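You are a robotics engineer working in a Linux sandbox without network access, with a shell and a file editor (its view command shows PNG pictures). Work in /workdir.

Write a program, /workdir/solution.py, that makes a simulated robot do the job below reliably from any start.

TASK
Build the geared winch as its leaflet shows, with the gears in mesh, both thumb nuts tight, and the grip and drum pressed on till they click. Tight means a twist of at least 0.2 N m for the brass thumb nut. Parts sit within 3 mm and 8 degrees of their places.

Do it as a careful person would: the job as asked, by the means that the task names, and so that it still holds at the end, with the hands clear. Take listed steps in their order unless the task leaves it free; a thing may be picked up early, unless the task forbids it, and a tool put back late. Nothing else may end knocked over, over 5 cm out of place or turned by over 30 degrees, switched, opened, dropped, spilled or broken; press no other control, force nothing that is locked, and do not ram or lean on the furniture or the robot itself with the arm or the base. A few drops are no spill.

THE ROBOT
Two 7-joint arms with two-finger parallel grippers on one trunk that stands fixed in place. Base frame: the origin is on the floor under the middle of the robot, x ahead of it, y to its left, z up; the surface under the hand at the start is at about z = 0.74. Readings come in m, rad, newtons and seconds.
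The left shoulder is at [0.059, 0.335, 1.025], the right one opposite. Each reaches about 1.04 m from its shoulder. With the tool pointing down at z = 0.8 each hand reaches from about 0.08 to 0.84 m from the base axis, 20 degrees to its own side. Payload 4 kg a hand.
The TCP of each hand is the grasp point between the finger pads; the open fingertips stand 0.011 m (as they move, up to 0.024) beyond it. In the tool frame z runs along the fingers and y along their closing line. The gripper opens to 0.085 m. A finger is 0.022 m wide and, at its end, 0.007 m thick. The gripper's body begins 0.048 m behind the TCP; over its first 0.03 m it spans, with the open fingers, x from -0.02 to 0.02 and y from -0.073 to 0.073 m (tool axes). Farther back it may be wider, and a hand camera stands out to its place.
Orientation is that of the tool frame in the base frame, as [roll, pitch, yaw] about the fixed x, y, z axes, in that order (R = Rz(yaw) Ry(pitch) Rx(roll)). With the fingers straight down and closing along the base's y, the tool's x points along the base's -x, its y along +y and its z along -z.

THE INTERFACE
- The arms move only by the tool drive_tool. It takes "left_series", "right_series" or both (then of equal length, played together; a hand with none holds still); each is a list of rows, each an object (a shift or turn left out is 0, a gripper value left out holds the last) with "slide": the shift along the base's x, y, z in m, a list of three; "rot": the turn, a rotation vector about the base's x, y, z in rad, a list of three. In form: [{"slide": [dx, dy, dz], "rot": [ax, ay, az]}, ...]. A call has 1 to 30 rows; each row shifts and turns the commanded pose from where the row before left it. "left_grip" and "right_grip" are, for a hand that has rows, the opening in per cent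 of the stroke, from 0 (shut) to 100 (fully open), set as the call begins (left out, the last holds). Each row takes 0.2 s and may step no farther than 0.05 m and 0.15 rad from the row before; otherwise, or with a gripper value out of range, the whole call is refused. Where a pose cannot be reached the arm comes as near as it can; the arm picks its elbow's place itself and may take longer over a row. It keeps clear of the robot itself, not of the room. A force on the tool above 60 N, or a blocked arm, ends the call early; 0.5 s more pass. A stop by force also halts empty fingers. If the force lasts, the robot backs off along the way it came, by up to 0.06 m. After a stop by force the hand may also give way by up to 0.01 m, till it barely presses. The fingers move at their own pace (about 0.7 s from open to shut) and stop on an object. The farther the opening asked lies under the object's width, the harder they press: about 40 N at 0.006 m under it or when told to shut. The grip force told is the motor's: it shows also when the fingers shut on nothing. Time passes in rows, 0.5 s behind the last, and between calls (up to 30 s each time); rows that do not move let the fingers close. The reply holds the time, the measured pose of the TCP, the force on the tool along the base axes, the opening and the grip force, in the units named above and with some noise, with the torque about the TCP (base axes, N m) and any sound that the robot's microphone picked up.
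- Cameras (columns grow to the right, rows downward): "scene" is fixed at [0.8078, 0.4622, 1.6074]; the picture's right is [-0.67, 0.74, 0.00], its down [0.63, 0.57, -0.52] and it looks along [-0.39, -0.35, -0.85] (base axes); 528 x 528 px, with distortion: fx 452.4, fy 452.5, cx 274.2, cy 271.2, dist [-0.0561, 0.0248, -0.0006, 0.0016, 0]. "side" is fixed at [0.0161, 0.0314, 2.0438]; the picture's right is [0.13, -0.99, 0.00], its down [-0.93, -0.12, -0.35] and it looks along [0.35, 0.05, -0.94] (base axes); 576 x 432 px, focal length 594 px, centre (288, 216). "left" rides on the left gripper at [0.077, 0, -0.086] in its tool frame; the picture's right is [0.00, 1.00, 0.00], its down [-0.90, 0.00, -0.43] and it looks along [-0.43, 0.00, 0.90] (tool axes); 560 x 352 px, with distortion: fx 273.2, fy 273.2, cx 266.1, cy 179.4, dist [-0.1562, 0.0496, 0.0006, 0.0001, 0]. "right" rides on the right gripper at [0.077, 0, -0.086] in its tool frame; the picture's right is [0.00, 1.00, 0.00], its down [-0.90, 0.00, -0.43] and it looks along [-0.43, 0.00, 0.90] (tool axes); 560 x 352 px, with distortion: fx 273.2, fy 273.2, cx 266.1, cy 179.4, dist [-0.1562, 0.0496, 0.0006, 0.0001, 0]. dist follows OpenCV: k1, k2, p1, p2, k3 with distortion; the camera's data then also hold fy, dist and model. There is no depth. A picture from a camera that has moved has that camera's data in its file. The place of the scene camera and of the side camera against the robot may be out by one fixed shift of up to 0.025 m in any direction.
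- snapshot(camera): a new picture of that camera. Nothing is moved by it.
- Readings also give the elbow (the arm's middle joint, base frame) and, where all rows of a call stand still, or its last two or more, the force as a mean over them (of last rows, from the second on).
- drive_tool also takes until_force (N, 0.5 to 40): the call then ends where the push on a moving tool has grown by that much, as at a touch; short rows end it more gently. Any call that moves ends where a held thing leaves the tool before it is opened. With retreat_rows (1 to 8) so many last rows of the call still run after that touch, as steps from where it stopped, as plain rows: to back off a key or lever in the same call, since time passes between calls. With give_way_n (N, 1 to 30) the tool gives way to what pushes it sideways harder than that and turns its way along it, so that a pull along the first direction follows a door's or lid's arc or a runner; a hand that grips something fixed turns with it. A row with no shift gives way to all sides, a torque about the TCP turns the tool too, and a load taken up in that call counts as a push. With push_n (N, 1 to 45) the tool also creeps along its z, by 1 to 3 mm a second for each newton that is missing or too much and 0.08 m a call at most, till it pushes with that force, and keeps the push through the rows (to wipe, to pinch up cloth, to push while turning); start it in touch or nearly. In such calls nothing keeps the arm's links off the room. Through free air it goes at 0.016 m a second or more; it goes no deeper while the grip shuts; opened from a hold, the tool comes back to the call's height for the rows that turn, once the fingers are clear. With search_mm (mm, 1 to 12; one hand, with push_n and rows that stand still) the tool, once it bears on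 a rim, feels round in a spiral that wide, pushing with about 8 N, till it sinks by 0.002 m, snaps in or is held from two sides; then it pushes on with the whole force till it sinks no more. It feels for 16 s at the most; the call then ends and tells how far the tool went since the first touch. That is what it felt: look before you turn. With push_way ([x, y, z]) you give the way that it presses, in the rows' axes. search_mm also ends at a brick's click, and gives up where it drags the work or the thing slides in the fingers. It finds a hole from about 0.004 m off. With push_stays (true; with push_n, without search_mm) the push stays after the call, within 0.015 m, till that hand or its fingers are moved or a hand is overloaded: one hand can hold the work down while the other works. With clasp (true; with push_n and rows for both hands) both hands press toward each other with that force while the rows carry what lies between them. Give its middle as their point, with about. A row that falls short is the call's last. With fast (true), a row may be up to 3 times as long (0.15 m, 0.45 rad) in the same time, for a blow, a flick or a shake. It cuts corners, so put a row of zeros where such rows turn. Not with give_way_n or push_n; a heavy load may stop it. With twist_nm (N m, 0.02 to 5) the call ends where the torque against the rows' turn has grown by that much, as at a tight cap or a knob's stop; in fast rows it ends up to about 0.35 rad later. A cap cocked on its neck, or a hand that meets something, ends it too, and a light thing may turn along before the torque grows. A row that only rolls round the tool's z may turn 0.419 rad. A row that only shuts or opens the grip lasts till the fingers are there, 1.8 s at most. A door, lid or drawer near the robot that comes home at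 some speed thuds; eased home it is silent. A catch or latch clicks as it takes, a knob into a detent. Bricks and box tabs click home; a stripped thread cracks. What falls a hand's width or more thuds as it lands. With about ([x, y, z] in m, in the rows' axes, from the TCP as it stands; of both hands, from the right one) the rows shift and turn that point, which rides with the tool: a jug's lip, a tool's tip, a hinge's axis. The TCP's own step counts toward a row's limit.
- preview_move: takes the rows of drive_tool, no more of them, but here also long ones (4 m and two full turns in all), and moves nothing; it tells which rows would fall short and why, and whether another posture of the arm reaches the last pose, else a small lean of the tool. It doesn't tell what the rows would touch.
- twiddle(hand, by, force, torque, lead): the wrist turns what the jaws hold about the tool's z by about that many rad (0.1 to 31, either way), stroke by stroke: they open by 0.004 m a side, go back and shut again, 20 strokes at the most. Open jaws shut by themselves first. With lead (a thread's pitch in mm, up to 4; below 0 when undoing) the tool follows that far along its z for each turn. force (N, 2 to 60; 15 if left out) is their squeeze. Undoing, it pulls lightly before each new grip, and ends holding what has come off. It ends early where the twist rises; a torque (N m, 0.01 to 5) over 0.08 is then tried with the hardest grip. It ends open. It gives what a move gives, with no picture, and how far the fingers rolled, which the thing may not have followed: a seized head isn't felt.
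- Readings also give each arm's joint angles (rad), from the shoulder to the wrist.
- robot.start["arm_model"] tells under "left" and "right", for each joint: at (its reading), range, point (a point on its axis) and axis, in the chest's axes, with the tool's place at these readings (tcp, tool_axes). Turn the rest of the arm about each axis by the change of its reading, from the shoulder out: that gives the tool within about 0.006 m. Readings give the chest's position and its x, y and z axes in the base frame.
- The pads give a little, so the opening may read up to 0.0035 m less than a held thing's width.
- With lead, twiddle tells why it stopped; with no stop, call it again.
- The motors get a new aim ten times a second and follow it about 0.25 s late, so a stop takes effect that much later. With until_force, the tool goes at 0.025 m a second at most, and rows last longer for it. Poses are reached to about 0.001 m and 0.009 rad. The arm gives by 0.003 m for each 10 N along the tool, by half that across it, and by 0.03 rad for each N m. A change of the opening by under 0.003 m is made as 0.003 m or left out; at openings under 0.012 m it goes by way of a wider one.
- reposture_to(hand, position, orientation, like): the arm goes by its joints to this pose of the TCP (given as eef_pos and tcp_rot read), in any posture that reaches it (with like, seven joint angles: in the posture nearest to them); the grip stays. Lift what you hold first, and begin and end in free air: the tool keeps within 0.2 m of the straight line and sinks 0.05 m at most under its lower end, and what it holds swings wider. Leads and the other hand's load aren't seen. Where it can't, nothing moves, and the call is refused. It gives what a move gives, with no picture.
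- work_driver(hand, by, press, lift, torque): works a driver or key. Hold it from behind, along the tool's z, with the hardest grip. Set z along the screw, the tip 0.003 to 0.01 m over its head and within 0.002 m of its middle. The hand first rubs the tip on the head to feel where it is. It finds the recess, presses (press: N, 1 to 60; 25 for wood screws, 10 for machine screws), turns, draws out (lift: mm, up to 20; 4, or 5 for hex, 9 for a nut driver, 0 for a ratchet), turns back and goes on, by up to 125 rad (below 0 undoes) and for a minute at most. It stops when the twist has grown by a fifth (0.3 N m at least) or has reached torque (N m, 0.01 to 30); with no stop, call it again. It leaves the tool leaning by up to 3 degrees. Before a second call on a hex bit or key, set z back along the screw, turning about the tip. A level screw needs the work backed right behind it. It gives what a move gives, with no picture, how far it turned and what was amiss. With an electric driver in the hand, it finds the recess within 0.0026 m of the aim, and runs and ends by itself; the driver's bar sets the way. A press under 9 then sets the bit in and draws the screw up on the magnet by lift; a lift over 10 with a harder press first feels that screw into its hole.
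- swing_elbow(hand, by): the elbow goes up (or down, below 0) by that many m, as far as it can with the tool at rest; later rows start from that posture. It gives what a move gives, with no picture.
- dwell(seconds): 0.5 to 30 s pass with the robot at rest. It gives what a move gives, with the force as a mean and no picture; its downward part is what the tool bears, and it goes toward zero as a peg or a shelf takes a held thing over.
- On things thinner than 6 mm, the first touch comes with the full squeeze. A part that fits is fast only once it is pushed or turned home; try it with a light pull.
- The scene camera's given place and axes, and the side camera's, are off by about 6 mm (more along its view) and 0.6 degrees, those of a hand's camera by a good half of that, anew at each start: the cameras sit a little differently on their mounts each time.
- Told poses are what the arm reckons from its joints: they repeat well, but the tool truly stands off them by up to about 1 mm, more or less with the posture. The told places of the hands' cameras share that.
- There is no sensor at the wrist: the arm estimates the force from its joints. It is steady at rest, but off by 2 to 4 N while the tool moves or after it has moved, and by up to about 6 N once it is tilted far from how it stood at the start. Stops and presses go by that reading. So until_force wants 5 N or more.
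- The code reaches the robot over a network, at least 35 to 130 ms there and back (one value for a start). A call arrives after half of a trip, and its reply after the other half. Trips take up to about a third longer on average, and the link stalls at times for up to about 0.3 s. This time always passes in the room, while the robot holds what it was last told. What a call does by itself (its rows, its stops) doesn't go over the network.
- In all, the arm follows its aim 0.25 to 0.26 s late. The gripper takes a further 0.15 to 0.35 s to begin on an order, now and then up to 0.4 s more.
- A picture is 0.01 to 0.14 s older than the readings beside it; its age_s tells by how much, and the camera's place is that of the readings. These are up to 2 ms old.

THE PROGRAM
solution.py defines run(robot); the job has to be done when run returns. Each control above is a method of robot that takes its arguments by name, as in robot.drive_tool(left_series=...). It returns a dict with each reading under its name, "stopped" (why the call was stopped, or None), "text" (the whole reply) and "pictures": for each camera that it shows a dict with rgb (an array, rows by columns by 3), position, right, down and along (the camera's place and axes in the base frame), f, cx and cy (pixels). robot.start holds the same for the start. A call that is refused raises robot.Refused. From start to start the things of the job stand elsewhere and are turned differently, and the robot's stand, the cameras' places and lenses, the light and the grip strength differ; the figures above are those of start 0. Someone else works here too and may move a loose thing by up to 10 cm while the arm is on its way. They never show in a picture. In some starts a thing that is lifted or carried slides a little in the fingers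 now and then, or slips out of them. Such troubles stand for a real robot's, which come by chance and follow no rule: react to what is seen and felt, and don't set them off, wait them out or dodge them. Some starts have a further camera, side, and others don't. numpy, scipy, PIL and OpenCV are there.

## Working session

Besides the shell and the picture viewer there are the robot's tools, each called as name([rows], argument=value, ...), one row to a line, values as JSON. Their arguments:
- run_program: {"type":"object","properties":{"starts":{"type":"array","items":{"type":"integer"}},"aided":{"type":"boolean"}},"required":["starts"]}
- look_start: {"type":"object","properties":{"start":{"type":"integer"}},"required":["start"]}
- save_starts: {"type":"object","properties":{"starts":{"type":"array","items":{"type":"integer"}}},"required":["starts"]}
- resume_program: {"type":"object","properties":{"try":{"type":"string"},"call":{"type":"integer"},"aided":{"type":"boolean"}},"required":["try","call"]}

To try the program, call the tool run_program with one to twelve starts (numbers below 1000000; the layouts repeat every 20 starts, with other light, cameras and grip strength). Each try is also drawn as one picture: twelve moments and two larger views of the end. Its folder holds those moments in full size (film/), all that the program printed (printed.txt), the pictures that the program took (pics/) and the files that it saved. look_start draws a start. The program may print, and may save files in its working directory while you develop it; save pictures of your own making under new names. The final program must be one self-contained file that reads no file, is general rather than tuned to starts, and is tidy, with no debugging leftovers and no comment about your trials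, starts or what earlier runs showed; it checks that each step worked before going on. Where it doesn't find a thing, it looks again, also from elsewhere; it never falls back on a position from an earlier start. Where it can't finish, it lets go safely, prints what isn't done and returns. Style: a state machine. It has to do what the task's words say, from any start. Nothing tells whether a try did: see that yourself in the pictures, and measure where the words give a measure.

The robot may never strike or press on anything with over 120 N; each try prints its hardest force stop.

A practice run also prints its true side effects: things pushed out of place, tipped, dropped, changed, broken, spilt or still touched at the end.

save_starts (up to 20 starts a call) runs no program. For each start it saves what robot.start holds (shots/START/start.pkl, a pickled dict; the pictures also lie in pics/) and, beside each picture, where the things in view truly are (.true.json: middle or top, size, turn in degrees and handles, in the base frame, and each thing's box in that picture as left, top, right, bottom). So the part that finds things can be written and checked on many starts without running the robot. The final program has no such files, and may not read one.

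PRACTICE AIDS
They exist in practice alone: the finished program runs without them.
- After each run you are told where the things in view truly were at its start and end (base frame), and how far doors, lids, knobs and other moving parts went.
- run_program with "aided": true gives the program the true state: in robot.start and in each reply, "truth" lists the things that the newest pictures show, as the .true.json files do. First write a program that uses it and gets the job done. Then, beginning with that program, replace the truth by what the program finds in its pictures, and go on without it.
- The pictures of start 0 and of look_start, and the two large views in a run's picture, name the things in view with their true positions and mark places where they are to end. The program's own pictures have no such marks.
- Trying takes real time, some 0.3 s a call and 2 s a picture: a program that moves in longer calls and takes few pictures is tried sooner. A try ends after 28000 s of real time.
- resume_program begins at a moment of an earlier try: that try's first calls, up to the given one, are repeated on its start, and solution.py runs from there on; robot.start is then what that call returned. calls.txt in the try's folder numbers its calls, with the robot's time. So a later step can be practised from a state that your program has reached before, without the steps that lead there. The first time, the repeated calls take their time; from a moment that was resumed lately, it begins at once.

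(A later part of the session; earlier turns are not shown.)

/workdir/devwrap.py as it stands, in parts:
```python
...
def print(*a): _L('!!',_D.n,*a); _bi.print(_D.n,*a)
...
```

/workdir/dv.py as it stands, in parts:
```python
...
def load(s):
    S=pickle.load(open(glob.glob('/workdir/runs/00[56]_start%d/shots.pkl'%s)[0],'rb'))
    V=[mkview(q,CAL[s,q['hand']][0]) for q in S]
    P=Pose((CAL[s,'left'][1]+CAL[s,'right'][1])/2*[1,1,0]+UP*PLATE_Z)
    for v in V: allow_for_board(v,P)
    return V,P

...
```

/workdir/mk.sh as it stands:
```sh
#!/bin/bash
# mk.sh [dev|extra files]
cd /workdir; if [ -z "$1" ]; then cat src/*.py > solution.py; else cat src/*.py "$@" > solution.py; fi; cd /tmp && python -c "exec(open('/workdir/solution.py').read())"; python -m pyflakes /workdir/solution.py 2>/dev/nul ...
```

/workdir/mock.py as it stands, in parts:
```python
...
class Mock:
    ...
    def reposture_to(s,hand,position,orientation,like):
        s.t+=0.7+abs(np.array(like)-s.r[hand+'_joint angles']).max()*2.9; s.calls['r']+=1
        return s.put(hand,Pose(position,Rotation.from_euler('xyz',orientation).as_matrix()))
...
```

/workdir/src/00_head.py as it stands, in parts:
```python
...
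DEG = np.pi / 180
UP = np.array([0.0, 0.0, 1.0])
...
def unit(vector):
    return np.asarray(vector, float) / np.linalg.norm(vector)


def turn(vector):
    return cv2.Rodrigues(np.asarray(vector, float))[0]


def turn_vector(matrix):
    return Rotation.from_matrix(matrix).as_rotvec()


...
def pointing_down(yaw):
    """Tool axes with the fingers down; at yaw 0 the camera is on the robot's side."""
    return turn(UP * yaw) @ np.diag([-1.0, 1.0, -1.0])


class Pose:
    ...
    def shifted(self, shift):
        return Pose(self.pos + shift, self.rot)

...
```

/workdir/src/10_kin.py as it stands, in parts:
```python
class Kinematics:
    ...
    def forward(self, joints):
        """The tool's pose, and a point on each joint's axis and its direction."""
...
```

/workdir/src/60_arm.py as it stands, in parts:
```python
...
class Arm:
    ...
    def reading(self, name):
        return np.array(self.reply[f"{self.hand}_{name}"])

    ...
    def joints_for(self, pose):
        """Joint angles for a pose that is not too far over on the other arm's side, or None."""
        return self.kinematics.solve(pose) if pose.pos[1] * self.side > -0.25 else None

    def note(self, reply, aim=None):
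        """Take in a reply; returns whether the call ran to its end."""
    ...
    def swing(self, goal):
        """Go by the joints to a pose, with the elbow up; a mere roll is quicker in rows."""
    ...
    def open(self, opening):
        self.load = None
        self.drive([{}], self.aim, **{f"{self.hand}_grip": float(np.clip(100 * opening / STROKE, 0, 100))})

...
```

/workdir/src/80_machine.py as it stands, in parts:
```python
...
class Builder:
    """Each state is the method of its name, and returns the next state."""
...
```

```bash
cd /workdir && sed -n 138,165p src/70_room.py; nproc; free -g; ls runs; ls runs/013_start45; cat mock.py | head -120
```

```text
class Planner:
    """Chooses how a hand takes a part and how it stands to put it down."""

    def __init__(self, room, part=None):
        self.arms, self.surfaces, self.things = room.arms, room.fixed(SURFACES), room.things(without=part)

    def best(self, arm, choices, fingers, limit=np.inf, backwards=False):
        """The choice with the least drawback that the arm can reach, and leave upwards and perhaps backwards too."""
        best = Choice(cost=limit)
        for choice in sorted(choices, key=lambda choice: choice.cost):
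            if choice.cost >= best.cost - 0.1:
                break
            tool = choice.tool
            poses = [tool, *(tool.shifted(way * max(HOVER_Z - tool.pos[2], 0.03) / max(way[2], 0.7))
                             for way in [UP, -tool.axis][:1 + backwards])]
            if (clearance(self.surfaces, tool.apply(fingers), TIGHT) < TIGHT
                    or any(arm.joints_for(pose) is None for pose in poses)):
                continue
            room = clearance(self.things, tool.apply(fingers), ROOMY)
            cost = choice.cost + ramp(room, ROOMY, TIGHT) ** 2 + 0.03 * abs(arm.roll_to(tool))
            if room >= TIGHT and cost < best.cost:
                housing = np.concatenate([pose.apply(HOUSING) for pose in poses])
                blocks = [*self.surfaces, *self.things, *(hand_block(a.home) for a in self.arms if a is not arm)]
                if clearance(blocks, housing, ROOMY) >= ROOMY / 2:
                    best = Choice(tool, cost, choice.drop)
        return best if best.tool else Choice()

    def pick(self, arm, part, grasp, limit):
2
               total        used        free      shared  buff/cache   available
Mem:               3           0           3           0           0           3
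Swap:              0           0           0
002_start0
003_start0
004_start0
005_start24
006_start22
006_start26
006_start27
006_start28
006_start29
006_start30
006_start31
006_start32
006_start35
006_start36
006_start37
007_start0
008_start0
009_start0
010_start0
011_start0
011_start16
011_start7
012_start0
012_start1
012_start10
012_start11
012_start12
012_start15
012_start16
012_start17
012_start2
012_start4
012_start6
012_start9
013_start40
013_start43
013_start44
013_start45
013_start49
013_start50
013_start51
013_start52
013_start53
013_start56
013_start58
013_start59
calls.txt
film
film.png
log.txt
pics
printed.txt
shots0.pkl
shots1.pkl
solution.py
# offline dry run: ideal robot, perception replaced by truth. python mock.py layouts...
exec(open('/workdir/dv.py').read())
import time
class Refused(Exception): pass
class Mock:
    Refused=Refused
    def __init__(s,n):
        s.start=pickle.load(open('/workdir/shots/%d/start.pkl'%n,'rb')); s.r=dict(s.start); s.r['stopped']=None; s.r['text']=''; s.t=0; s.calls=Counter()
        s.k={h:Kinematics(s.start['arm_model'][h],np.array(s.start['chest position'])) for h in HANDS}
    def pose(s,h): return Pose(s.r[h+'_eef_pos'],Rotation.from_euler('xyz',s.r[h+'_tcp_rot']).as_matrix())
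    def put(s,h,p):
        s.r[h+'_eef_pos']=p.pos; s.r[h+'_tcp_rot']=Rotation.from_matrix(p.rot).as_euler('xyz'); j=s.k[h].solve(p,0)
        if j is not None: s.r[h+'_joint angles']=j
        return dict(s.r)
    def reposture_to(s,hand,position,orientation,like):
        s.t+=0.7+abs(np.array(like)-s.r[hand+'_joint angles']).max()*2.9; s.calls['r']+=1
        return s.put(hand,Pose(position,Rotation.from_euler('xyz',orientation).as_matrix()))
    def drive_tool(s,**k):
        h='left' if 'left_series' in k else 'right'; p=s.pose(h); s.t+=0.5+0.2*len(k[h+'_series']); s.calls['d']+=1; assert len(k[h+'_series'])<=30
        for r in k[h+'_series']:
            assert np.linalg.norm(r.get('slide',0))<=0.05 and np.linalg.norm(r.get('rot',0))<=0.419
            p=Pose(p.pos+r.get('slide',0),turn(r.get('rot',[0,0,0]))@p.rot)
        if h+'_grip' in k: s.r[h+'_opening']=k[h+'_grip']/100*0.085 or (s.B.opening-(0.012 if round(s.B.opening*1e3-12,1) in [w.width for w in s.B.part.kind.waists] else 0.007) if s.B.step not in s.B.room.built else 0)
        r=s.put(h,p); r['text']='heard: snap' if 'push_n' in k else ''; return r
    def twiddle(s,**k): r=dict(s.r); r['stopped']='torque'; r['text']='fingers rolled: 0.0'; return r
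    def snapshot(s,camera): s.calls['s']+=1; return s.start
def true_parts(n,P):
    out=[]
    for t in TT[n]:
        k=KN.get(t['name'])
        if k and k is not AXLE:
            c=np.array(t['centre']); rel=(P@BOARD_ON_PLATE).inverse().apply(c)[:2]; i=np.argmax(abs(rel)-BOARD.half); o=np.zeros(3); o[i]=np.sign(rel[i])
            rot=turn(np.cross(UP,o)*(t['tilt']%180)*DEG); out.append(Part(k,Pose(c-rot[:,2]*k.shape.height/2,rot)))
    spots=Room([]); spots.plate=P; spots.loose=out+[Part(BRIDGE,P@BRIDGE_REST)]
    return out+[Part(DRUM,Pose(spots.resting_places(DRUM,P.pos)[0].point))]
for n in map(int,sys.argv[1:]):
    b=[t for t in TT[n] if t['name']=='winch bridge'][0]['centre']; P=Pose([b[0]+0.13,b[1],PLATE_Z]); parts=true_parts(n,P)
    find_plate=lambda v:P; calibrate=lambda v,p:(np.zeros(6),P,0.1 if len(v)>=6 else 9); sightings=lambda *a:[]
    find_leaflet=lambda v,p:(P@at_mm(172,0,-23)); likeliest=lambda k,s:parts; identify=lambda r,*a:(1,r.pose); allow_for_board=lambda *a:0
    find_on_peg=lambda st,v,seat,h:(1 if len(v)==2 else 0,seat.shifted(UP*(st.home-st.rest)*MM*B.fastened)); find_in_hand=lambda l,v:(1,l.pose)
    m=Mock(n); B=m.B=Builder(m); t0=time.time(); notes=[]
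    _c=Builder.choose_grasp
    def cg(s):
        t=time.time(); a,g=_c(s); tool=g.tool
        if g.cost>1.3 or time.time()-t>3: notes.append('%s %s c%.1f lean%.0f tilt%.0f %.0fs'%(s.part.kind.name[:7],a.hand[0],g.cost,np.arccos(abs(tool.axis@s.part.pose.axis))/DEG,180-tool.tilt/DEG,time.time()-t))
        return a,g
    SETBACKS_PER_STEP=1
    _t=Builder.travel
    def tv(s,goal):
        try: _t(s,goal)
        except Setback:
            a=s.arm; f=lambda p:(p.pos,p.axis,a.joints_for(p),clearance(s.room.in_the_way(a),p.apply(a.points),0.1))
            print('  from',*f(a.aim),'\n  to',*f(goal)); raise
    Builder.travel=tv; Builder.choose_grasp=cg; B.run(); Builder.choose_grasp=_c; Builder.travel=_t
    print(n,'t%.0f'%m.t,dict(m.calls),'%.0fs'%(time.time()-t0),notes,flush=True)
```

```bash
cd /workdir && grep -n "REFUSED" runs/013_start45/log.txt | head -5; grep -n "REFUSED" runs/013_start51/log.txt | head -3; grep -n "REFUSED" runs/013_start49/log.txt | head -3; grep -c . runs/013_start45/log.txt; awk '/FORCED DROP/{f=1} f' runs/013_start45/log.txt | grep -v REFUSED | head -80
```

```text
110:   504 reposture_to REFUSED it found no way there; nothing moved
111:   505 reposture_to REFUSED it found no way there; nothing moved
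112:   506 reposture_to REFUSED it found no way there; nothing moved
113:   507 reposture_to REFUSED it found no way there; nothing moved
114:   508 reposture_to REFUSED it found no way there; nothing moved
160:   616 reposture_to REFUSED it found no way there; nothing moved
161:   617 reposture_to REFUSED it found no way there; nothing moved
162:   619 reposture_to REFUSED it found no way there; nothing moved
108:   412 reposture_to REFUSED it found no way there; nothing moved
109:   413 reposture_to REFUSED it found no way there; nothing moved
196
FORCED DROP 0.6635020466217662 [499.3 131.2 863.9]
!! 159 CARRY: the part has left the fingers
159 RECOVER 2 axle t286 real269
161 SURVEY 2 axle t288 real274
    find_leaflet 0.4s [720.9  91.4 740. ] 4
    likeliest 0.0s axle [424. 254.]; short  [378. 368.]; tall s [471. 417.]; red pi [651.   1.]; green  [ 646. -263.]; blue d [ 375. -210.]; yellow [ 475. -108.]; pillar [646. 280.]; pillar [665. 410.]; thumb  [471. 114.]; thumb  [655.  98.]; red gr [ 513. -206.]; drum [ 545. -278.] of 13
193 LOCATE 2 axle t340 real328
    plan 2.5s left None
    plan 2.4s right None
    pinpoint 0.6s axle 0.38 [422.  257.3 753. ] tilt 90 hd 0.0 err [ 12.  -73.7 -15. ] tilt 0
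    identify 0.6s axle 2 views 0.38 [422.  257.3 753. ] tilt 90 hd 0.0 err [ 12.  -73.7 -15. ] tilt 0
    pinpoint 1.2s axle 0.31 [423.4 269.5 753. ] tilt 90 hd 0.1 err [ 13.4 -61.5 -15. ] tilt 0
    identify 1.2s axle 4 views 0.31 [423.4 269.5 753. ] tilt 90 hd 0.1 err [ 13.4 -61.5 -15. ] tilt 0
!! 209 LOCATE: the axle is not where it was
209 RECOVER 2 axle t386 real373
210 SURVEY 2 axle t389 real374
    find_leaflet 0.4s [720.9  89.4 740. ] 4
    likeliest 0.0s axle [428. 329.]; short  [378. 368.]; tall s [469. 418.]; red pi [651.   0.]; green  [ 647. -263.]; blue d [ 375. -210.]; yellow [ 475. -109.]; pillar [647. 280.]; pillar [665. 409.]; thumb  [471. 114.]; thumb  [653.  97.]; red gr [ 513. -206.]; drum [ 545. -278.] of 13
239 LOCATE 2 axle t435 real436
    plan 2.9s right None
    pinpoint 0.6s axle 0.46 [422.2 322.9 753. ] tilt 90 hd 0.1 err [ 12.2  -8.1 -15. ] tilt 0
    identify 0.6s axle 2 views 0.46 [422.2 322.9 753. ] tilt 90 hd 0.1 err [ 12.2  -8.1 -15. ] tilt 0
    pinpoint 1.2s axle 0.40 [408.9 331.2 768. ] tilt 0 hd 0.0 err [-1.1  0.2 -0. ] tilt 0
    identify 1.2s axle 4 views 0.40 [408.9 331.2 768. ] tilt 0 hd 0.0 err [-1.1  0.2 -0. ] tilt 0
!! 256 LOCATE: the axle is not where it was
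256 RECOVER 2 axle t485 real475
257 SURVEY 2 axle t487 real476
    find_leaflet 0.4s [720.9  89.4 740. ] 4
    likeliest 0.0s axle [424. 284.]; short  [378. 368.]; tall s [471. 416.]; red pi [651.   0.]; green  [ 646. -263.]; blue d [ 376. -209.]; yellow [ 475. -109.]; pillar [646. 280.]; pillar [665. 410.]; thumb  [471. 114.]; thumb  [653.  96.]; red gr [ 513. -206.]; drum [ 545. -279.] of 13
287 LOCATE 2 axle t536 real525
    plan 2.2s left None
    plan 2.1s right None
    pinpoint 0.6s axle 0.39 [422.3 289.7 753. ] tilt 90 hd -0.0 err [ 12.3 -41.3 -15. ] tilt 0
    identify 0.6s axle 2 views 0.39 [422.3 289.7 753. ] tilt 90 hd -0.0 err [ 12.3 -41.3 -15. ] tilt 0
    pinpoint 1.2s axle 0.32 [423.7 287.9 753. ] tilt 90 hd 0.1 err [ 13.7 -43.1 -15. ] tilt 0
    identify 1.2s axle 4 views 0.32 [423.7 287.9 753. ] tilt 90 hd 0.1 err [ 13.7 -43.1 -15. ] tilt 0
!! 304 LOCATE: the axle is not where it was
304 RECOVER 2 axle t584 real560
305 SURVEY 2 axle t586 real561
    find_leaflet 0.4s [720.9  91.4 740. ] 4
    likeliest 0.0s axle [424. 241.]; short  [378. 368.]; tall s [471. 416.]; red pi [651.   1.]; green  [ 646. -263.]; blue d [ 375. -209.]; yellow [ 475. -108.]; pillar [646. 279.]; pillar [665. 410.]; thumb  [471. 114.]; thumb  [655.  98.]; red gr [ 513. -206.]; drum [ 545. -278.] of 13
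337 LOCATE 2 axle t638 real606
    plan 2.3s left None
    plan 2.4s right None
    pinpoint 0.6s axle 0.40 [422.1 227.9 753. ] tilt 90 hd 0.0 err [  12.1 -103.1  -15. ] tilt 0
    identify 0.6s axle 2 views 0.40 [422.1 227.9 753. ] tilt 90 hd 0.0 err [  12.1 -103.1  -15. ] tilt 0
    pinpoint 1.3s axle 0.39 [423.7 224.6 753. ] tilt 90 hd 0.1 err [  13.7 -106.4  -15. ] tilt 0
    identify 1.3s axle 4 views 0.39 [423.7 224.6 753. ] tilt 90 hd 0.1 err [  13.7 -106.4  -15. ] tilt 0
!! 353 LOCATE: the axle is not where it was
353 RECOVER 2 axle t683 real644
354 SURVEY 2 axle t686 real645
    find_leaflet 0.4s [720.9  91.4 740. ] 4
    likeliest 0.0s axle [428. 329.]; short  [378. 367.]; tall s [468. 418.]; red pi [651.   0.]; green  [ 646. -263.]; blue d [ 375. -210.]; yellow [ 475. -109.]; pillar [646. 279.]; pillar [665. 409.]; thumb  [471. 114.]; thumb  [654.  97.]; red gr [ 513. -206.]; drum [ 545. -278.] of 13
383 LOCATE 2 axle t732 real693
    plan 3.1s right None
    pinpoint 0.7s axle 0.45 [421.9 324.4 753. ] tilt 90 hd 0.1 err [ 11.9  -6.6 -15. ] tilt 0
    identify 0.7s axle 2 views 0.45 [421.9 324.4 753. ] tilt 90 hd 0.1 err [ 11.9  -6.6 -15. ] tilt 0
    pinpoint 1.2s axle 0.41 [408.8 331.4 768. ] tilt 0 hd 0.0 err [-1.2  0.4  0. ] tilt 0
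    identify 1.2s axle 4 views 0.41 [408.8 331.4 768. ] tilt 0 hd 0.0 err [-1.2  0.4  0. ] tilt 0
!! 400 LOCATE: the axle is not where it was
400 RECOVER 2 axle t783 real733
401 SURVEY 2 axle t785 real736
    find_leaflet 0.4s [720.9  89.4 740. ] 4
    likeliest 0.0s axle [424. 271.]; short  [378. 368.]; tall s [471. 416.]; red pi [651.   0.]; green  [ 646. -263.]; blue d [ 375. -210.]; yellow [ 475. -108.]; pillar [646. 280.]; pillar [665. 410.]; thumb  [471. 114.]; thumb  [653.  97.]; red gr [ 513. -206.]; drum [ 545. -279.] of 13
431 LOCATE 2 axle t834 real795
    plan 2.5s left None
    plan 2.6s right None
    pinpoint 0.7s axle 0.38 [422.  275.3 753. ] tilt 90 hd -0.0 err [ 12.  -55.7 -15. ] tilt 0
    identify 0.7s axle 2 views 0.38 [422.  275.3 753. ] tilt 90 hd -0.0 err [ 12.  -55.7 -15. ] tilt 0
    pinpoint 1.4s axle 0.33 [423.4 274.5 753. ] tilt 90 hd 0.3 err [ 13.4 -56.5 -15. ] tilt 0
    identify 1.4s axle 4 views 0.33 [423.4 274.5 753. ] tilt 90 hd 0.3 err [ 13.4 -56.5 -15. ] tilt 0
!! 448 LOCATE: the axle is not where it was
448 RECOVER 2 axle t885 real836
449 SURVEY 2 axle t887 real837
    find_leaflet 0.4s [720.9  91.4 740. ] 4
    likeliest 0.0s axle [547. 288.]; short  [378. 368.]; tall s [471. 417.]; red pi [651.   1.]; green  [ 646. -263.]; blue d [ 375. -210.]; yellow [ 475. -108.]; pillar [646. 280.]; pillar [665. 410.]; thumb  [471. 114.]; thumb  [655.  98.]; red gr [ 513. -206.]; drum [ 545. -279.] of 13
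481 LOCATE 2 axle t940 real894
    plan 2.6s right None
    pinpoint 0.8s axle 0.76 [548.8 286.4 758.3] tilt 75 hd -0.6 err [-1.2 -1.6  5.3] tilt 90
    identify 0.8s axle 2 views 0.76 [548.8 286.4 758.3] tilt 75 hd -0.6 err [-1.2 -1.6  5.3] tilt 90
```

```bash
cd /workdir && sed -n 96,112p runs/013_start45/log.txt | cut -c1-220; sed -n '500,510p' runs/013_start45/calls.txt | cut -c1-400; echo; sed -n 148,163p runs/013_start51/log.txt | cut -c1-220;  sed -n '612,622p' runs/013_start51/calls.txt | cut -c1-400
```

```text
    identify 1.4s axle 4 views 0.33 [423.4 274.5 753. ] tilt 90 hd 0.3 err [ 13.4 -56.5 -15. ] tilt 0
!! 448 LOCATE: the axle is not where it was
448 RECOVER 2 axle t885 real836
449 SURVEY 2 axle t887 real837
    find_leaflet 0.4s [720.9  91.4 740. ] 4
    likeliest 0.0s axle [547. 288.]; short  [378. 368.]; tall s [471. 417.]; red pi [651.   1.]; green  [ 646. -263.]; blue d [ 375. -210.]; yellow [ 475. -108.]; pillar [646. 280.]; pillar [665. 410.]; thumb  [471. 114.
481 LOCATE 2 axle t940 real894
    plan 2.6s right None
    pinpoint 0.8s axle 0.76 [548.8 286.4 758.3] tilt 75 hd -0.6 err [-1.2 -1.6  5.3] tilt 90
    identify 0.8s axle 2 views 0.76 [548.8 286.4 758.3] tilt 75 hd -0.6 err [-1.2 -1.6  5.3] tilt 90
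    pinpoint 1.4s axle 0.52 [548.5 285.8 753. ] tilt 90 hd -0.2 err [-1.5 -2.2 -0. ] tilt 90
    identify 1.4s axle 4 views 0.52 [548.5 285.8 753. ] tilt 90 hd -0.2 err [-1.5 -2.2 -0. ] tilt 90
    plan 2.7s left lean 60 tip [-2.6  1.5 14. ] open 20 cost 5.81 tooltilt 30
   502 drive l t1009 [533.3 294.4 776.2] F [ 0.6 -3.4 -2. ] w7.9 left_=0 
   504 reposture_to REFUSED it found no way there; nothing moved
   505 reposture_to REFUSED it found no way there; nothing moved
   506 reposture_to REFUSED it found no way there; nothing moved
500 1003.5 s reposture_to
501 1007.5 s drive_tool
502 1008.9 s drive_tool
503 1010.8 s drive_tool
504 1018.9 s drive_tool
505 1023.8 s drive_tool
506 1028.9 s drive_tool
507 1036.9 s drive_tool
508 1037.9 s drive_tool
509 1039.7 s drive_tool
510 1046.4 s reposture_to

   581 twidd l t1268 [445.8  14.7 826.1] F [0.7 2.  0. ] w37.5 the twist at the wrist rose to the torque asked for fingers rolled: 0.035 strokes: 2
    find_on_peg 0.1s 1.10 d [-0.8 -0.7 -7. ] [443.9  14.1 805.1] tilt 0 hd -0.1 err [-1.1 -0.9  0.1] tilt 0
591 LOCATE 14 thumb nut t1284 real1743
    plan 0.6s right None
    pinpoint 1.0s thumb nut 0.91 [397.1 307.5 752.6] tilt 90 hd 0.9 err [0.1 0.5 0.6] tilt 90
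    pinpoint 1.2s drum 0.23 [400.  303.8 751. ] tilt 0 hd -0.0 
    identify 2.2s thumb nut 2 views 0.91 
    pinpoint 1.9s thumb nut 0.93 [397.1 307.2 752.6] tilt 90 hd 0.7 err [0.1 0.2 0.6] tilt 90
    pinpoint 2.3s drum 0.17 [399. 304. 751.] tilt 0 hd -0.0 
    identify 4.2s thumb nut 4 views 0.93 
    plan 0.6s left lean 40 tip [0. 3. 7.] open 38 cost 3.70 tooltilt 50
   611 drive l t1328 [395.9 325.1 764.3] F [-0.7  1.5 -0.4] w26.0 left_=0 
   616 reposture_to REFUSED it found no way there; nothing moved
   617 reposture_to REFUSED it found no way there; nothing moved
   619 reposture_to REFUSED it found no way there; nothing moved
   620 reposture_to REFUSED it found no way there; nothing moved
612 1330.4 s drive_tool
613 1332.1 s reposture_to
614 1333.5 s drive_tool
615 1345.5 s reposture_to
616 1347.5 s reposture_to
617 1360.8 s reposture_to
618 1373.1 s reposture_to
619 1374.0 s reposture_to
620 1389.8 s reposture_to
621 1398.6 s reposture_to
622 1399.5 s reposture_to
```

```bash
cd /workdir && cat > exp5.py <<'EOF'

def run(robot):
    np.set_printoptions(precision=2,suppress=True,linewidth=200)
    f=open('log.txt','w'); B=Builder(robot)
    for a in B.arms: a.swing(a.home)
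    a=B.arms[0]; n=0
    for x,pitch in product((0.3,0.55),(40,60,-40,-60)):
        for yaw in range(0,360,30):
            g=Pose([x,0.1,0.97],pointing_down(yaw*DEG)@turn([0,pitch*DEG,0])); j=a.joints_for(g)
            if j is None: print(x,pitch,yaw,'no ik',file=f); continue
            o=Rotation.from_matrix(g.rot).as_euler('xyz').tolist()
            try:
                r=robot.reposture_to(hand=a.hand,position=g.pos.tolist(),orientation=o,like=j.tolist()); a.note(r,g)
                print(x,pitch,yaw,'ok',j,'dj %.2f'%abs(a.reading('joint angles')-j).max(),r['stopped'],file=f,flush=True)
            except robot.Refused as e:
                try: t=robot.preview_move(left_series=[{'slide':(g.pos-a.aim.pos).tolist(),'rot':turn_vector(g.rot@a.aim.rot.T).tolist()}])['text']
                except robot.Refused as e2: t=str(e2)
                print(x,pitch,yaw,'REFUSED',j,'from',a.reading('joint angles'),str(e)[:40],'|',t[:300].replace('\n',' / '),file=f,flush=True)
EOF
./mk.sh exp5.py; grep -n -B3 -A3 "left the fingers" runs/01[123]_start*/log.txt | grep -v FORCED | grep -E "slip|left the tool|held thing|fingers" | cut -c1-250 | head -40
```

```text
runs/011_start7/log.txt-146-   395 repos l t976 [539.4 126.9 851.3] F [1.  0.  1.7] w0.0 stopped (left hand): the held thing left the tool; the commanded pose is now the measured one
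runs/011_start7/log.txt:147:!! 395 CARRY: the part has left the fingers
runs/013_start40/log.txt-142-   530 repos l t1134 [406.3 149.2 847.9] F [-0.3  2.3  1.2] w0.0 stopped (left hand): the held thing left the tool
runs/013_start40/log.txt:143:!! 530 CARRY: the part has left the fingers
runs/013_start43/log.txt:19:!! 134 CARRY: the part has left the fingers
runs/013_start43/log.txt:102:!! 363 CARRY: the part has left the fingers
runs/013_start45/log.txt:27:!! 159 CARRY: the part has left the fingers
runs/013_start49/log.txt-89-   353 drive r t659 [ 495.8 -111.7  813.4] F [ 0.5  1.2 -0.9] w0.0 push_=10 searc=4 stopped in row 5 (right hand): the held thing left the tool the right tool went since the first touch: [-0.0001, -0.0087, 0.0035]
runs/013_start49/log.txt:90:!! 353 LOWER: the part has left the fingers
runs/013_start53/log.txt:12:!! 100 CARRY: the part has left the fingers
runs/013_start53/log.txt-81-   398 drive l t759 [459.2 232.1 863.7] F [0.9 2.1 1. ] w0.0 stopped in row 6 (left hand): the held thing left the tool
runs/013_start53/log.txt:82:!! 398 CARRY: the part has left the fingers
runs/013_start56/log.txt-18-   130 drive l t240 [309.2 210.1 863.6] F [ 0.3 -1.  -0.7] w0.0 stopped in row 6 (left hand): the held thing left the tool
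runs/013_start56/log.txt:19:!! 130 PICK: the part has left the fingers
runs/013_start58/log.txt:37:!! 189 CARRY: the part has left the fingers
runs/013_start58/log.txt:136:!! 576 CARRY: the part has left the fingers
runs/013_start58/log.txt:166:!! 681 CARRY: the part has left the fingers
runs/013_start58/log.txt:188:!! 760 CARRY: the part has left the fingers
runs/013_start58/log.txt:225:!! 899 CARRY: the part has left the fingers
runs/013_start59/log.txt:19:!! 127 CARRY: the part has left the fingers
runs/013_start59/log.txt:93:!! 400 CARRY: the part has left the fingers
runs/013_start59/log.txt:115:!! 487 CARRY: the part has left the fingers
runs/013_start59/log.txt:138:!! 574 CARRY: the part has left the fingers
runs/013_start59/log.txt:180:!! 717 CARRY: the part has left the fingers
```

run_program(starts=[0], aided=true)

```text
start 0: the program ran to its end; ended at 267 s after 59 calls; force stops 0; side effects: none; picture: runs/014_start0/film.png
truly, at the start (base frame, m): steel axle middle [0.41, 0.381, 0.768], turned -90.0 degrees; steel axle middle [0.41, 0.347, 0.768], turned -90.0 degrees; steel axle middle [0.41, 0.313, 0.768], turned -90.0 degrees; steel axle middle [0.41, 0.279, 0.768], turned -90.0 degrees; short spacer middle [0.439, 0.475, 0.753], turned 92.0 degrees; tall spacer middle [0.529, 0.305, 0.758], turned -94.0 degrees; red drive pinion middle [0.635, 0.001, 0.774], turned 75.0 degrees; green double gear middle [0.571, -0.133, 0.757], turned 103.0 degrees; blue double gear middle [0.428, -0.079, 0.757], turned -61.0 degrees; yellow output gear middle [0.501, -0.24, 0.765], turned -114.0 degrees; bridge pillar middle [0.724, 0.387, 0.754], turned 171.0 degrees; bridge pillar middle [0.648, 0.068, 0.763], turned 56.0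 degrees; winch bridge middle [0.415, 0.115, 0.761], turned -90.0 degrees; brass thumb nut middle [0.372, 0.175, 0.755], turned 160.0 degrees; brass thumb nut middle [0.593, 0.287, 0.755], turned -178.0 degrees; red drive grip middle [0.409, -0.21, 0.757], turned 78.0 degrees
truly, at the end (base frame, m): steel axle middle [0.41, 0.381, 0.768], turned -90.0 degrees; steel axle middle [0.41, 0.347, 0.768], turned -90.0 degrees; steel axle middle [0.41, 0.313, 0.768], turned -90.0 degrees; steel axle middle [0.41, 0.279, 0.768], turned -90.0 degrees; short spacer middle [0.439, 0.475, 0.753], turned 92.0 degrees; tall spacer middle [0.529, 0.305, 0.758], turned -94.0 degrees; red drive pinion middle [0.635, 0.001, 0.774], turned 75.0 degrees; green double gear middle [0.571, -0.133, 0.757], turned 103.0 degrees; blue double gear middle [0.428, -0.079, 0.757], turned -61.0 degrees; yellow output gear middle [0.501, -0.24, 0.765], turned -114.0 degrees; bridge pillar middle [0.724, 0.387, 0.754], turned 171.0 degrees; bridge pillar middle [0.648, 0.068, 0.763], turned 56.0 degrees; winch bridge middle [0.415, 0.115, 0.761], turned -90.0 degrees; brass thumb nut middle [0.372, 0.175, 0.755], turned 160.0 degrees; brass thumb nut middle [0.593, 0.287, 0.755], turned -178.0 degrees; red drive grip middle [0.409, -0.21, 0.757], turned 78.0 degrees
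```

```bash
cd /workdir && grep -v "no ik" runs/014_start0/log.txt | cut -c1-330
```

```text
0.3 40 0 ok [ 0.48  0.58  0.    1.56 -0.3   1.64  2.74] dj 0.01 None
0.3 40 30 ok [ 0.31  0.46  0.    1.78 -0.5   1.43  2.52] dj 0.04 None
0.3 40 60 ok [ 0.17  0.29  0.    2.06 -0.71  1.18  2.34] dj 0.03 None
0.3 40 90 ok [ 0.13  0.08  0.    2.34 -0.97  0.89  2.14] dj 0.05 None
0.3 40 180 ok [ 1.39  0.07  0.    2.36  0.99  0.86 -2.12] dj 0.03 None
0.3 40 210 ok [ 1.37  0.28  0.    2.08  0.73  1.16 -2.32] dj 0.01 None
0.3 40 240 ok [ 1.24  0.45  0.    1.8   0.52  1.42 -2.5 ] dj 0.01 None
0.3 40 270 ok [ 1.06  0.57  0.    1.58  0.32  1.62 -2.72] dj 0.01 None
0.3 60 0 ok [ 0.43  0.81  0.    1.4  -0.39  1.91  2.78] dj 0.06 None
0.3 60 30 ok [ 0.2   0.68  0.    1.7  -0.61  1.66  2.66] dj 0.02 None
0.3 60 60 ok [-0.01  0.51  0.    2.07 -0.87  1.38  2.66] dj 0.01 None
0.3 60 210 ok [ 1.55  0.5   0.    2.1   0.89  1.36 -2.66] dj 0.01 None
0.3 60 240 ok [ 1.35  0.67  0.    1.73  0.63  1.63 -2.66] dj 0.03 None
0.3 60 270 ok [ 1.12  0.81  0.    1.42  0.41  1.89 -2.77] dj 0.04 None
0.3 -40 0 ok [1.39 0.07 0.   2.36 0.99 0.86 1.02] dj 0.10 None
0.3 -40 30 ok [1.37 0.28 0.   2.08 0.73 1.16 0.82] dj 0.07 None
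0.3 -40 60 ok [1.24 0.45 0.   1.8  0.52 1.42 0.64] dj 0.01 None
0.3 -40 90 ok [1.06 0.57 0.   1.58 0.32 1.62 0.42] dj 0.02 None
0.3 -40 120 ok [0.87 0.64 0.   1.44 0.12 1.75 0.16] dj 0.02 None
0.3 -40 150 ok [ 0.67  0.65  0.    1.44 -0.1   1.75 -0.13] dj 0.02 None
0.3 -40 180 ok [ 0.48  0.58  0.    1.56 -0.3   1.64 -0.4 ] dj 0.01 None
0.3 -40 210 ok [ 0.31  0.46  0.    1.78 -0.5   1.43 -0.62] dj 0.01 None
0.3 -40 240 ok [ 0.17  0.29  0.    2.06 -0.71  1.18 -0.8 ] dj 0.00 None
0.3 -40 270 ok [ 0.13  0.08  0.    2.34 -0.97  0.89 -1.  ] dj 0.04 None
0.3 -60 30 ok [1.55 0.5  0.   2.1  0.89 1.36 0.48] dj 0.04 None
0.3 -60 60 ok [1.35 0.67 0.   1.73 0.63 1.63 0.48] dj 0.02 None
0.3 -60 90 ok [1.12 0.81 0.   1.42 0.41 1.89 0.37] dj 0.01 None
0.3 -60 180 ok [ 0.43  0.81  0.    1.4  -0.39  1.91 -0.36] dj 0.00 None
0.3 -60 210 ok [ 0.2   0.68  0.    1.7  -0.61  1.66 -0.48] dj 0.01 None
0.3 -60 240 ok [-0.01  0.51  0.    2.07 -0.87  1.38 -0.49] dj 0.01 None
0.55 40 60 ok [ 0.1   0.79  0.    1.15 -0.63  1.54  2.13] dj 0.06 None
0.55 40 90 ok [ 0.06  0.57  0.    1.58 -0.8   1.1   1.93] dj 0.02 None
0.55 40 120 ok [ 0.15  0.39  0.    1.91 -1.02  0.63  1.68] dj 0.01 None
0.55 40 180 ok [ 0.67  0.34  0.    1.98  1.07  0.47 -1.57] dj 0.03 None
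0.55 40 210 ok [ 0.8   0.51  0.    1.7   0.87  0.95 -1.86] dj 0.02 None
0.55 40 240 ok [ 0.8   0.72  0.    1.3   0.68  1.4  -2.06] dj 0.05 None
0.55 40 270 ok [ 0.72  0.95  0.    0.82  0.53  1.84 -2.27] dj 0.03 None
0.55 60 60 ok [-0.    0.96  0.    1.09 -0.86  1.73  2.25] dj 0.05 None
0.55 60 90 ok [-0.08  0.7   0.    1.66 -1.14  1.26  2.31] dj 0.05 None
0.55 60 120 ok [-0.01  0.49  0.    2.13  1.41 -0.87 -0.61] dj 0.04 None
0.55 60 150 ok [ 0.36  0.38  0.    2.37  0.24 -0.67 -0.1 ] dj 0.04 None
0.55 60 180 ok [ 0.8   0.44  0.    2.24 -1.1  -0.77  0.48] dj 0.03 None
0.55 60 210 ok [ 0.95  0.62  0.    1.83  1.28  1.12 -2.36] dj 0.03 None
0.55 60 240 ok [ 0.91  0.87  0.    1.29  0.93  1.57 -2.26] dj 0.05 None
0.55 -40 0 ok [0.67 0.34 0.   1.98 1.07 0.47 1.57] dj 0.03 None
0.55 -40 30 ok [0.8  0.51 0.   1.7  0.87 0.95 1.28] dj 0.01 None
0.55 -40 60 ok [0.8  0.72 0.   1.3  0.68 1.4  1.08] dj 0.00 None
0.55 -40 90 ok [0.72 0.95 0.   0.82 0.53 1.84 0.87] dj 0.00 None
0.55 -40 240 ok [ 0.1   0.79  0.    1.15 -0.63  1.54 -1.01] dj 0.02 None
0.55 -40 270 ok [ 0.06  0.57  0.    1.58 -0.8   1.1  -1.21] dj 0.01 None
0.55 -40 300 ok [ 0.15  0.39  0.    1.91 -1.02  0.63 -1.46] dj 0.01 None
0.55 -60 0 ok [ 0.8   0.44  0.    2.24 -1.1  -0.77 -2.66] dj 0.03 None
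0.55 -60 30 ok [0.95 0.62 0.   1.83 1.28 1.12 0.78] dj 0.01 None
0.55 -60 60 ok [0.91 0.87 0.   1.29 0.93 1.57 0.88] dj 0.01 None
0.55 -60 240 ok [-0.    0.96  0.    1.09 -0.86  1.73 -0.89] dj 0.01 None
0.55 -60 270 ok [-0.08  0.7   0.    1.66 -1.14  1.26 -0.83] dj 0.01 None
0.55 -60 300 ok [-0.01  0.49  0.    2.13  1.41 -0.87  2.53] dj 0.03 None
```

```bash
cd /workdir && sed -n '186,196p' runs/013_start45/log.txt | cut -c1-200; grep -v REFUSED runs/013_start45/log.txt | tail -22 | cut -c1-200; python - <<'EOF'
import pickle
s=pickle.load(open('/workdir/shots/5/start.pkl','rb'))
open('/workdir/devmodel.py','w').write('_AM=%r\n_CH=%r\n'%(s['arm_model'],list(s['chest position'])))
print(s['arm_model']['left'].keys(), s['chest position'])
EOF
head -c 300 devmodel.py
```

```text
   574 reposture_to REFUSED it found no way there; nothing moved
   575 reposture_to REFUSED it found no way there; nothing moved
   576 reposture_to REFUSED it found no way there; nothing moved
   577 reposture_to REFUSED it found no way there; nothing moved
   578 reposture_to REFUSED it found no way there; nothing moved
   579 reposture_to REFUSED it found no way there; nothing moved
!! 579 PUT_BY: the left arm has no free way
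579 FINISH 2 axle t1029 real1006
   580 drive l t1037 [533.4 294.5 775.9] F [-0.7 -2.5 -0.7] w7.9 until=8 stopped in row 17 (left hand): FELT
   583 reposture_to REFUSED it found no way there; nothing moved
!! 585 Not done: axle, axle, short spacer, tall spacer, red pinion, green double gear, blue double gear, yellow output gear, pillar, pillar, bridge, thumb nut, thumb nut, red grip, drum
    likeliest 0.0s axle [547. 288.]; short  [378. 368.]; tall s [471. 417.]; red pi [651.   1.]; green  [ 646. -263.]; blue d [ 375. -210.]; yellow [ 475. -108.]; pillar [646. 280.]; pillar [665. 410.
481 LOCATE 2 axle t940 real894
    plan 2.6s right None
    pinpoint 0.8s axle 0.76 [548.8 286.4 758.3] tilt 75 hd -0.6 err [-1.2 -1.6  5.3] tilt 90
    identify 0.8s axle 2 views 0.76 [548.8 286.4 758.3] tilt 75 hd -0.6 err [-1.2 -1.6  5.3] tilt 90
    pinpoint 1.4s axle 0.52 [548.5 285.8 753. ] tilt 90 hd -0.2 err [-1.5 -2.2 -0. ] tilt 90
    identify 1.4s axle 4 views 0.52 [548.5 285.8 753. ] tilt 90 hd -0.2 err [-1.5 -2.2 -0. ] tilt 90
    plan 2.7s left lean 60 tip [-2.6  1.5 14. ] open 20 cost 5.81 tooltilt 30
   502 drive l t1009 [533.3 294.4 776.2] F [ 0.6 -3.4 -2. ] w7.9 left_=0 
!! 522 CARRY: the left arm has no free way
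522 RECOVER 2 axle t1011 real972
523 PUT_BY 2 axle t1019 real973
!! 541 PUT_BY: the left arm has no free way
541 RECOVER 2 axle t1019 real982
542 PUT_BY 2 axle t1024 real983
!! 560 PUT_BY: the left arm has no free way
560 RECOVER 2 axle t1024 real994
561 PUT_BY 2 axle t1029 real995
!! 579 PUT_BY: the left arm has no free way
579 FINISH 2 axle t1029 real1006
   580 drive l t1037 [533.4 294.5 775.9] F [-0.7 -2.5 -0.7] w7.9 until=8 stopped in row 17 (left hand): FELT
!! 585 Not done: axle, axle, short spacer, tall spacer, red pinion, green double gear, blue double gear, yellow output gear, pillar, pillar, bridge, thumb nut, thumb nut, red grip, drum
dict_keys(['at', 'range', 'point', 'axis', 'slides', 'tcp', 'tool_axes']) [0.0001, 0.0001, 1.0247]
_AM={'left': {'at': [-0.73932, 0.47421, -1.21615, 1.62246, 0.45274, 1.36275, 2.60159], 'range': [[-3.05433, 3.05433], [-2.19911, 2.19911], [-3.05433, 3.05433], [0.03491, 2.53073], [-3.05433, 3.05433], [-2.04204, 2.04204], [-3.05433, 3.05433]], 'point': [[0.06, 0.33, -0.1284], [0.0564, 0.334, 0.0], [
```

```bash
cd /workdir && cat > exp6.py <<'EOF'

def run(robot):
    np.set_printoptions(precision=2,suppress=True,linewidth=200)
    robot.start['arm_model']=_AM; robot.start['chest position']=_CH
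    f=open('log.txt','w'); B=Builder(robot); a=B.arms[0]; P=lambda *x:print(*x,file=f,flush=True)
    here=a.pose; j0=a.reading('joint angles'); P(here.pos*1e3,here.axis,j0,a.joints_for(here))
    def go(tag,g,back=True):
        j=a.joints_for(g)
        if j is None: return P(tag,'no ik')
        js=np.linspace(a.reading('joint angles'),j,30); ps=np.array([a.kinematics.forward(q)[0].pos for q in js]); u=unit(ps[-1]-ps[0]+1e-9)
        info='sink %.3f off %.3f'%(min(ps[0,2],ps[-1,2])-ps[:,2].min(),np.linalg.norm(np.cross(ps-ps[0],u),axis=1).max())
        try:
            r=robot.reposture_to(hand=a.hand,position=g.pos.tolist(),orientation=Rotation.from_matrix(g.rot).as_euler('xyz').tolist(),like=j.tolist()); a.note(r,g)
            P(tag,'ok',j,info,a.reading('joint angles'),r['stopped'])
            if back: go('   back',here,False)
        except robot.Refused as e:
            try: t=robot.preview_move(left_series=[{'slide':(g.pos-a.aim.pos).tolist(),'rot':turn_vector(g.rot@a.aim.rot.T).tolist()}])['text']
            except robot.Refused as e2: t=str(e2)
            P(tag,'REFUSED',j,info,str(e)[:40],'|',t[:400].replace('\n',' / '))
    for dz in (0.02,0.05,0.1): go('up %g'%dz,here.shifted(UP*dz))
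    go('hub',Pose([0.38,0.17,1.0],a.home.rot)); go('home',a.home)
    for pitch in (60,-60):
        for yaw in range(0,360,30):
            R=pointing_down(yaw*DEG)@turn([0,pitch*DEG,0]); go('p%d y%d'%(pitch,yaw),Pose([0.545,0.047,0.85],R))
EOF
./mk.sh devmodel.py exp6.py
```

```text
(no output)
```

resume_program(try="013_start45", call=503, aided=true)

```text
start 45: the program ran to its end; ended at 1027 s after 33 calls; force stops 0; side effects: winch axle1 is still touched; picture: runs/015_start45/film.png
truly, at the start (base frame, m): steel axle middle [0.41, 0.331, 0.768], turned -90.0 degrees; steel axle middle [0.41, 0.297, 0.768], turned -90.0 degrees; steel axle middle [0.41, 0.263, 0.768], turned -90.0 degrees; steel axle middle [0.41, 0.229, 0.768], turned -90.0 degrees; short spacer middle [0.379, 0.368, 0.753], turned -154.0 degrees; tall spacer middle [0.472, 0.416, 0.758], turned -179.0 degrees; red drive pinion middle [0.651, 0.0, 0.774], turned -180.0 degrees; green double gear middle [0.646, -0.263, 0.757], turned -38.0 degrees; blue double gear middle [0.375, -0.209, 0.757], turned -160.0 degrees; yellow output gear middle [0.475, -0.108, 0.765], turned 87.0 degrees; bridge pillar middle [0.666, 0.409, 0.754], turned 13.0 degrees; bridge pillar middle [0.647, 0.279, 0.763], turned -47.0 degrees; winch bridge middle [0.415, 0.065, 0.761], turned -90.0 degrees; brass thumb nut middle [0.471, 0.114, 0.755], turned 178.0 degrees; brass thumb nut middle [0.654, 0.096, 0.755], turned 108.0 degrees; red drive grip middle [0.513, -0.206, 0.757], turned -85.0 degrees
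truly, at the end (base frame, m): steel axle middle [0.41, 0.331, 0.768], turned -90.0 degrees; steel axle middle [0.559, 0.07, 0.839], turned -2.0 degrees; steel axle middle [0.545, 0.084, 0.771], turned 90.0 degrees; steel axle middle [0.544, 0.121, 0.771], turned 90.0 degrees; short spacer middle [0.379, 0.368, 0.753], turned -154.0 degrees; tall spacer middle [0.472, 0.416, 0.758], turned -179.0 degrees; red drive pinion middle [0.651, 0.0, 0.774], turned -180.0 degrees; green double gear middle [0.646, -0.263, 0.757], turned -38.0 degrees; blue double gear middle [0.375, -0.209, 0.757], turned -160.0 degrees; yellow output gear middle [0.475, -0.108, 0.765], turned 87.0 degrees; bridge pillar middle [0.666, 0.409, 0.754], turned 13.0 degrees; bridge pillar middle [0.647, 0.279, 0.763], turned -47.0 degrees; winch bridge middle [0.415, 0.065, 0.761], turned -90.0 degrees; brass thumb nut middle [0.471, 0.114, 0.755], turned 178.0 degrees; brass thumb nut middle [0.654, 0.096, 0.755], turned 108.0 degrees; red drive grip middle [0.513, -0.206, 0.757], turned -85.0 degrees
```

```bash
cd /workdir && grep -v "no ik" runs/015_start45/log.txt | cut -c1-420
```

```text
[533.5 294.9 846. ] [ 0.43 -0.25 -0.87] [-0.18  0.5  -0.07  2.17  1.72 -0.28  2.02] [-0.13  0.5   0.    2.18 -1.45  0.31 -1.11]
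up 0.02 REFUSED [-0.13  0.45  0.    2.16 -1.25  0.33 -1.32] sink 0.005 off 0.094 it found no way there; nothing moved | every row is in reach
up 0.05 REFUSED [-0.13  0.38  0.    2.13 -1.    0.37 -1.59] sink 0.000 off 0.100 it found no way there; nothing moved | every row is in reach
up 0.1 REFUSED [-0.13  0.27  0.    2.05 -0.71  0.49 -1.9 ] sink 0.000 off 0.114 it found no way there; nothing moved | every row is in reach
hub REFUSED [ 0.46  0.17  0.    1.83 -0.    1.14 -0.46] sink 0.000 off 0.119 it found no way there; nothing moved | every row is in reach
home REFUSED [-0.21 -0.09  0.    2.11 -0.    1.13  0.21] sink 0.000 off 0.181 it found no way there; nothing moved | left hand would fall short: row 1 (row 1: joint 5, 7 at its end (1 is at the shoulder); short by 0.041 m and 0.384 rad; another posture of the arm reaches the last pose)
p60 y60 REFUSED [ 0.08  1.12  0.    1.14 -0.9   1.53  2.37] sink 0.101 off 0.102 it found no way there; nothing moved | every row is in reach
p60 y90 REFUSED [ 0.03  0.92  0.    1.72 -1.33  1.1   2.57] sink 0.100 off 0.122 it found no way there; nothing moved | every row is in reach
p60 y120 REFUSED [ 0.14  0.81  0.    2.17  0.99 -0.95 -0.15] sink 0.012 off 0.019 it found no way there; nothing moved | every row is in reach
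p60 y150 REFUSED [ 0.53  0.8   0.    2.37 -0.01 -1.07 -0.  ] sink 0.005 off 0.024 it found no way there; nothing moved | left hand would fall short: row 1 (row 1: joint 5, 7 at its end (1 is at the shoulder); short by 0.011 m and 0.157 rad; another posture of the arm reaches the last pose)
p60 y180 REFUSED [ 0.92  0.81  0.    2.17 -1.   -0.95  0.16] sink 0.000 off 0.047 it found no way there; nothing moved | every row is in reach
p60 y210 REFUSED [ 1.03  0.92  0.    1.71  1.31  1.11 -2.57] sink 0.036 off 0.078 it found no way there; nothing moved | every row is in reach
p60 y240 REFUSED [ 0.97  1.13  0.    1.13  0.9   1.54 -2.37] sink 0.012 off 0.161 it found no way there; nothing moved | every row is in reach
p-60 y30 REFUSED [1.03 0.92 0.   1.71 1.31 1.11 0.57] sink 0.036 off 0.078 it found no way there; nothing moved | every row is in reach
p-60 y60 ok [0.97 1.13 0.   1.13 0.9  1.54 0.77] sink 0.012 off 0.161 [0.98 1.13 0.02 1.12 0.88 1.54 0.78] None
   back REFUSED [-0.13  0.5   0.    2.18 -1.45  0.31 -1.11] sink 0.084 off 0.145 it found no way there; nothing moved | every row is in reach
p-60 y240 REFUSED [ 0.08  1.12  0.    1.14 -0.9   1.53 -0.77] sink 0.090 off 0.124 it found no way there; nothing moved | left hand would fall short: row 1 (row 1: joint 6 at its end (1 is at the shoulder); short by 0.002 m and 2.67 rad; another posture of the arm reaches the last pose)
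p-60 y270 REFUSED [ 0.03  0.92  0.    1.72 -1.33  1.1  -0.57] sink 0.098 off 0.182 it found no way there; nothing moved | every row is in reach
```

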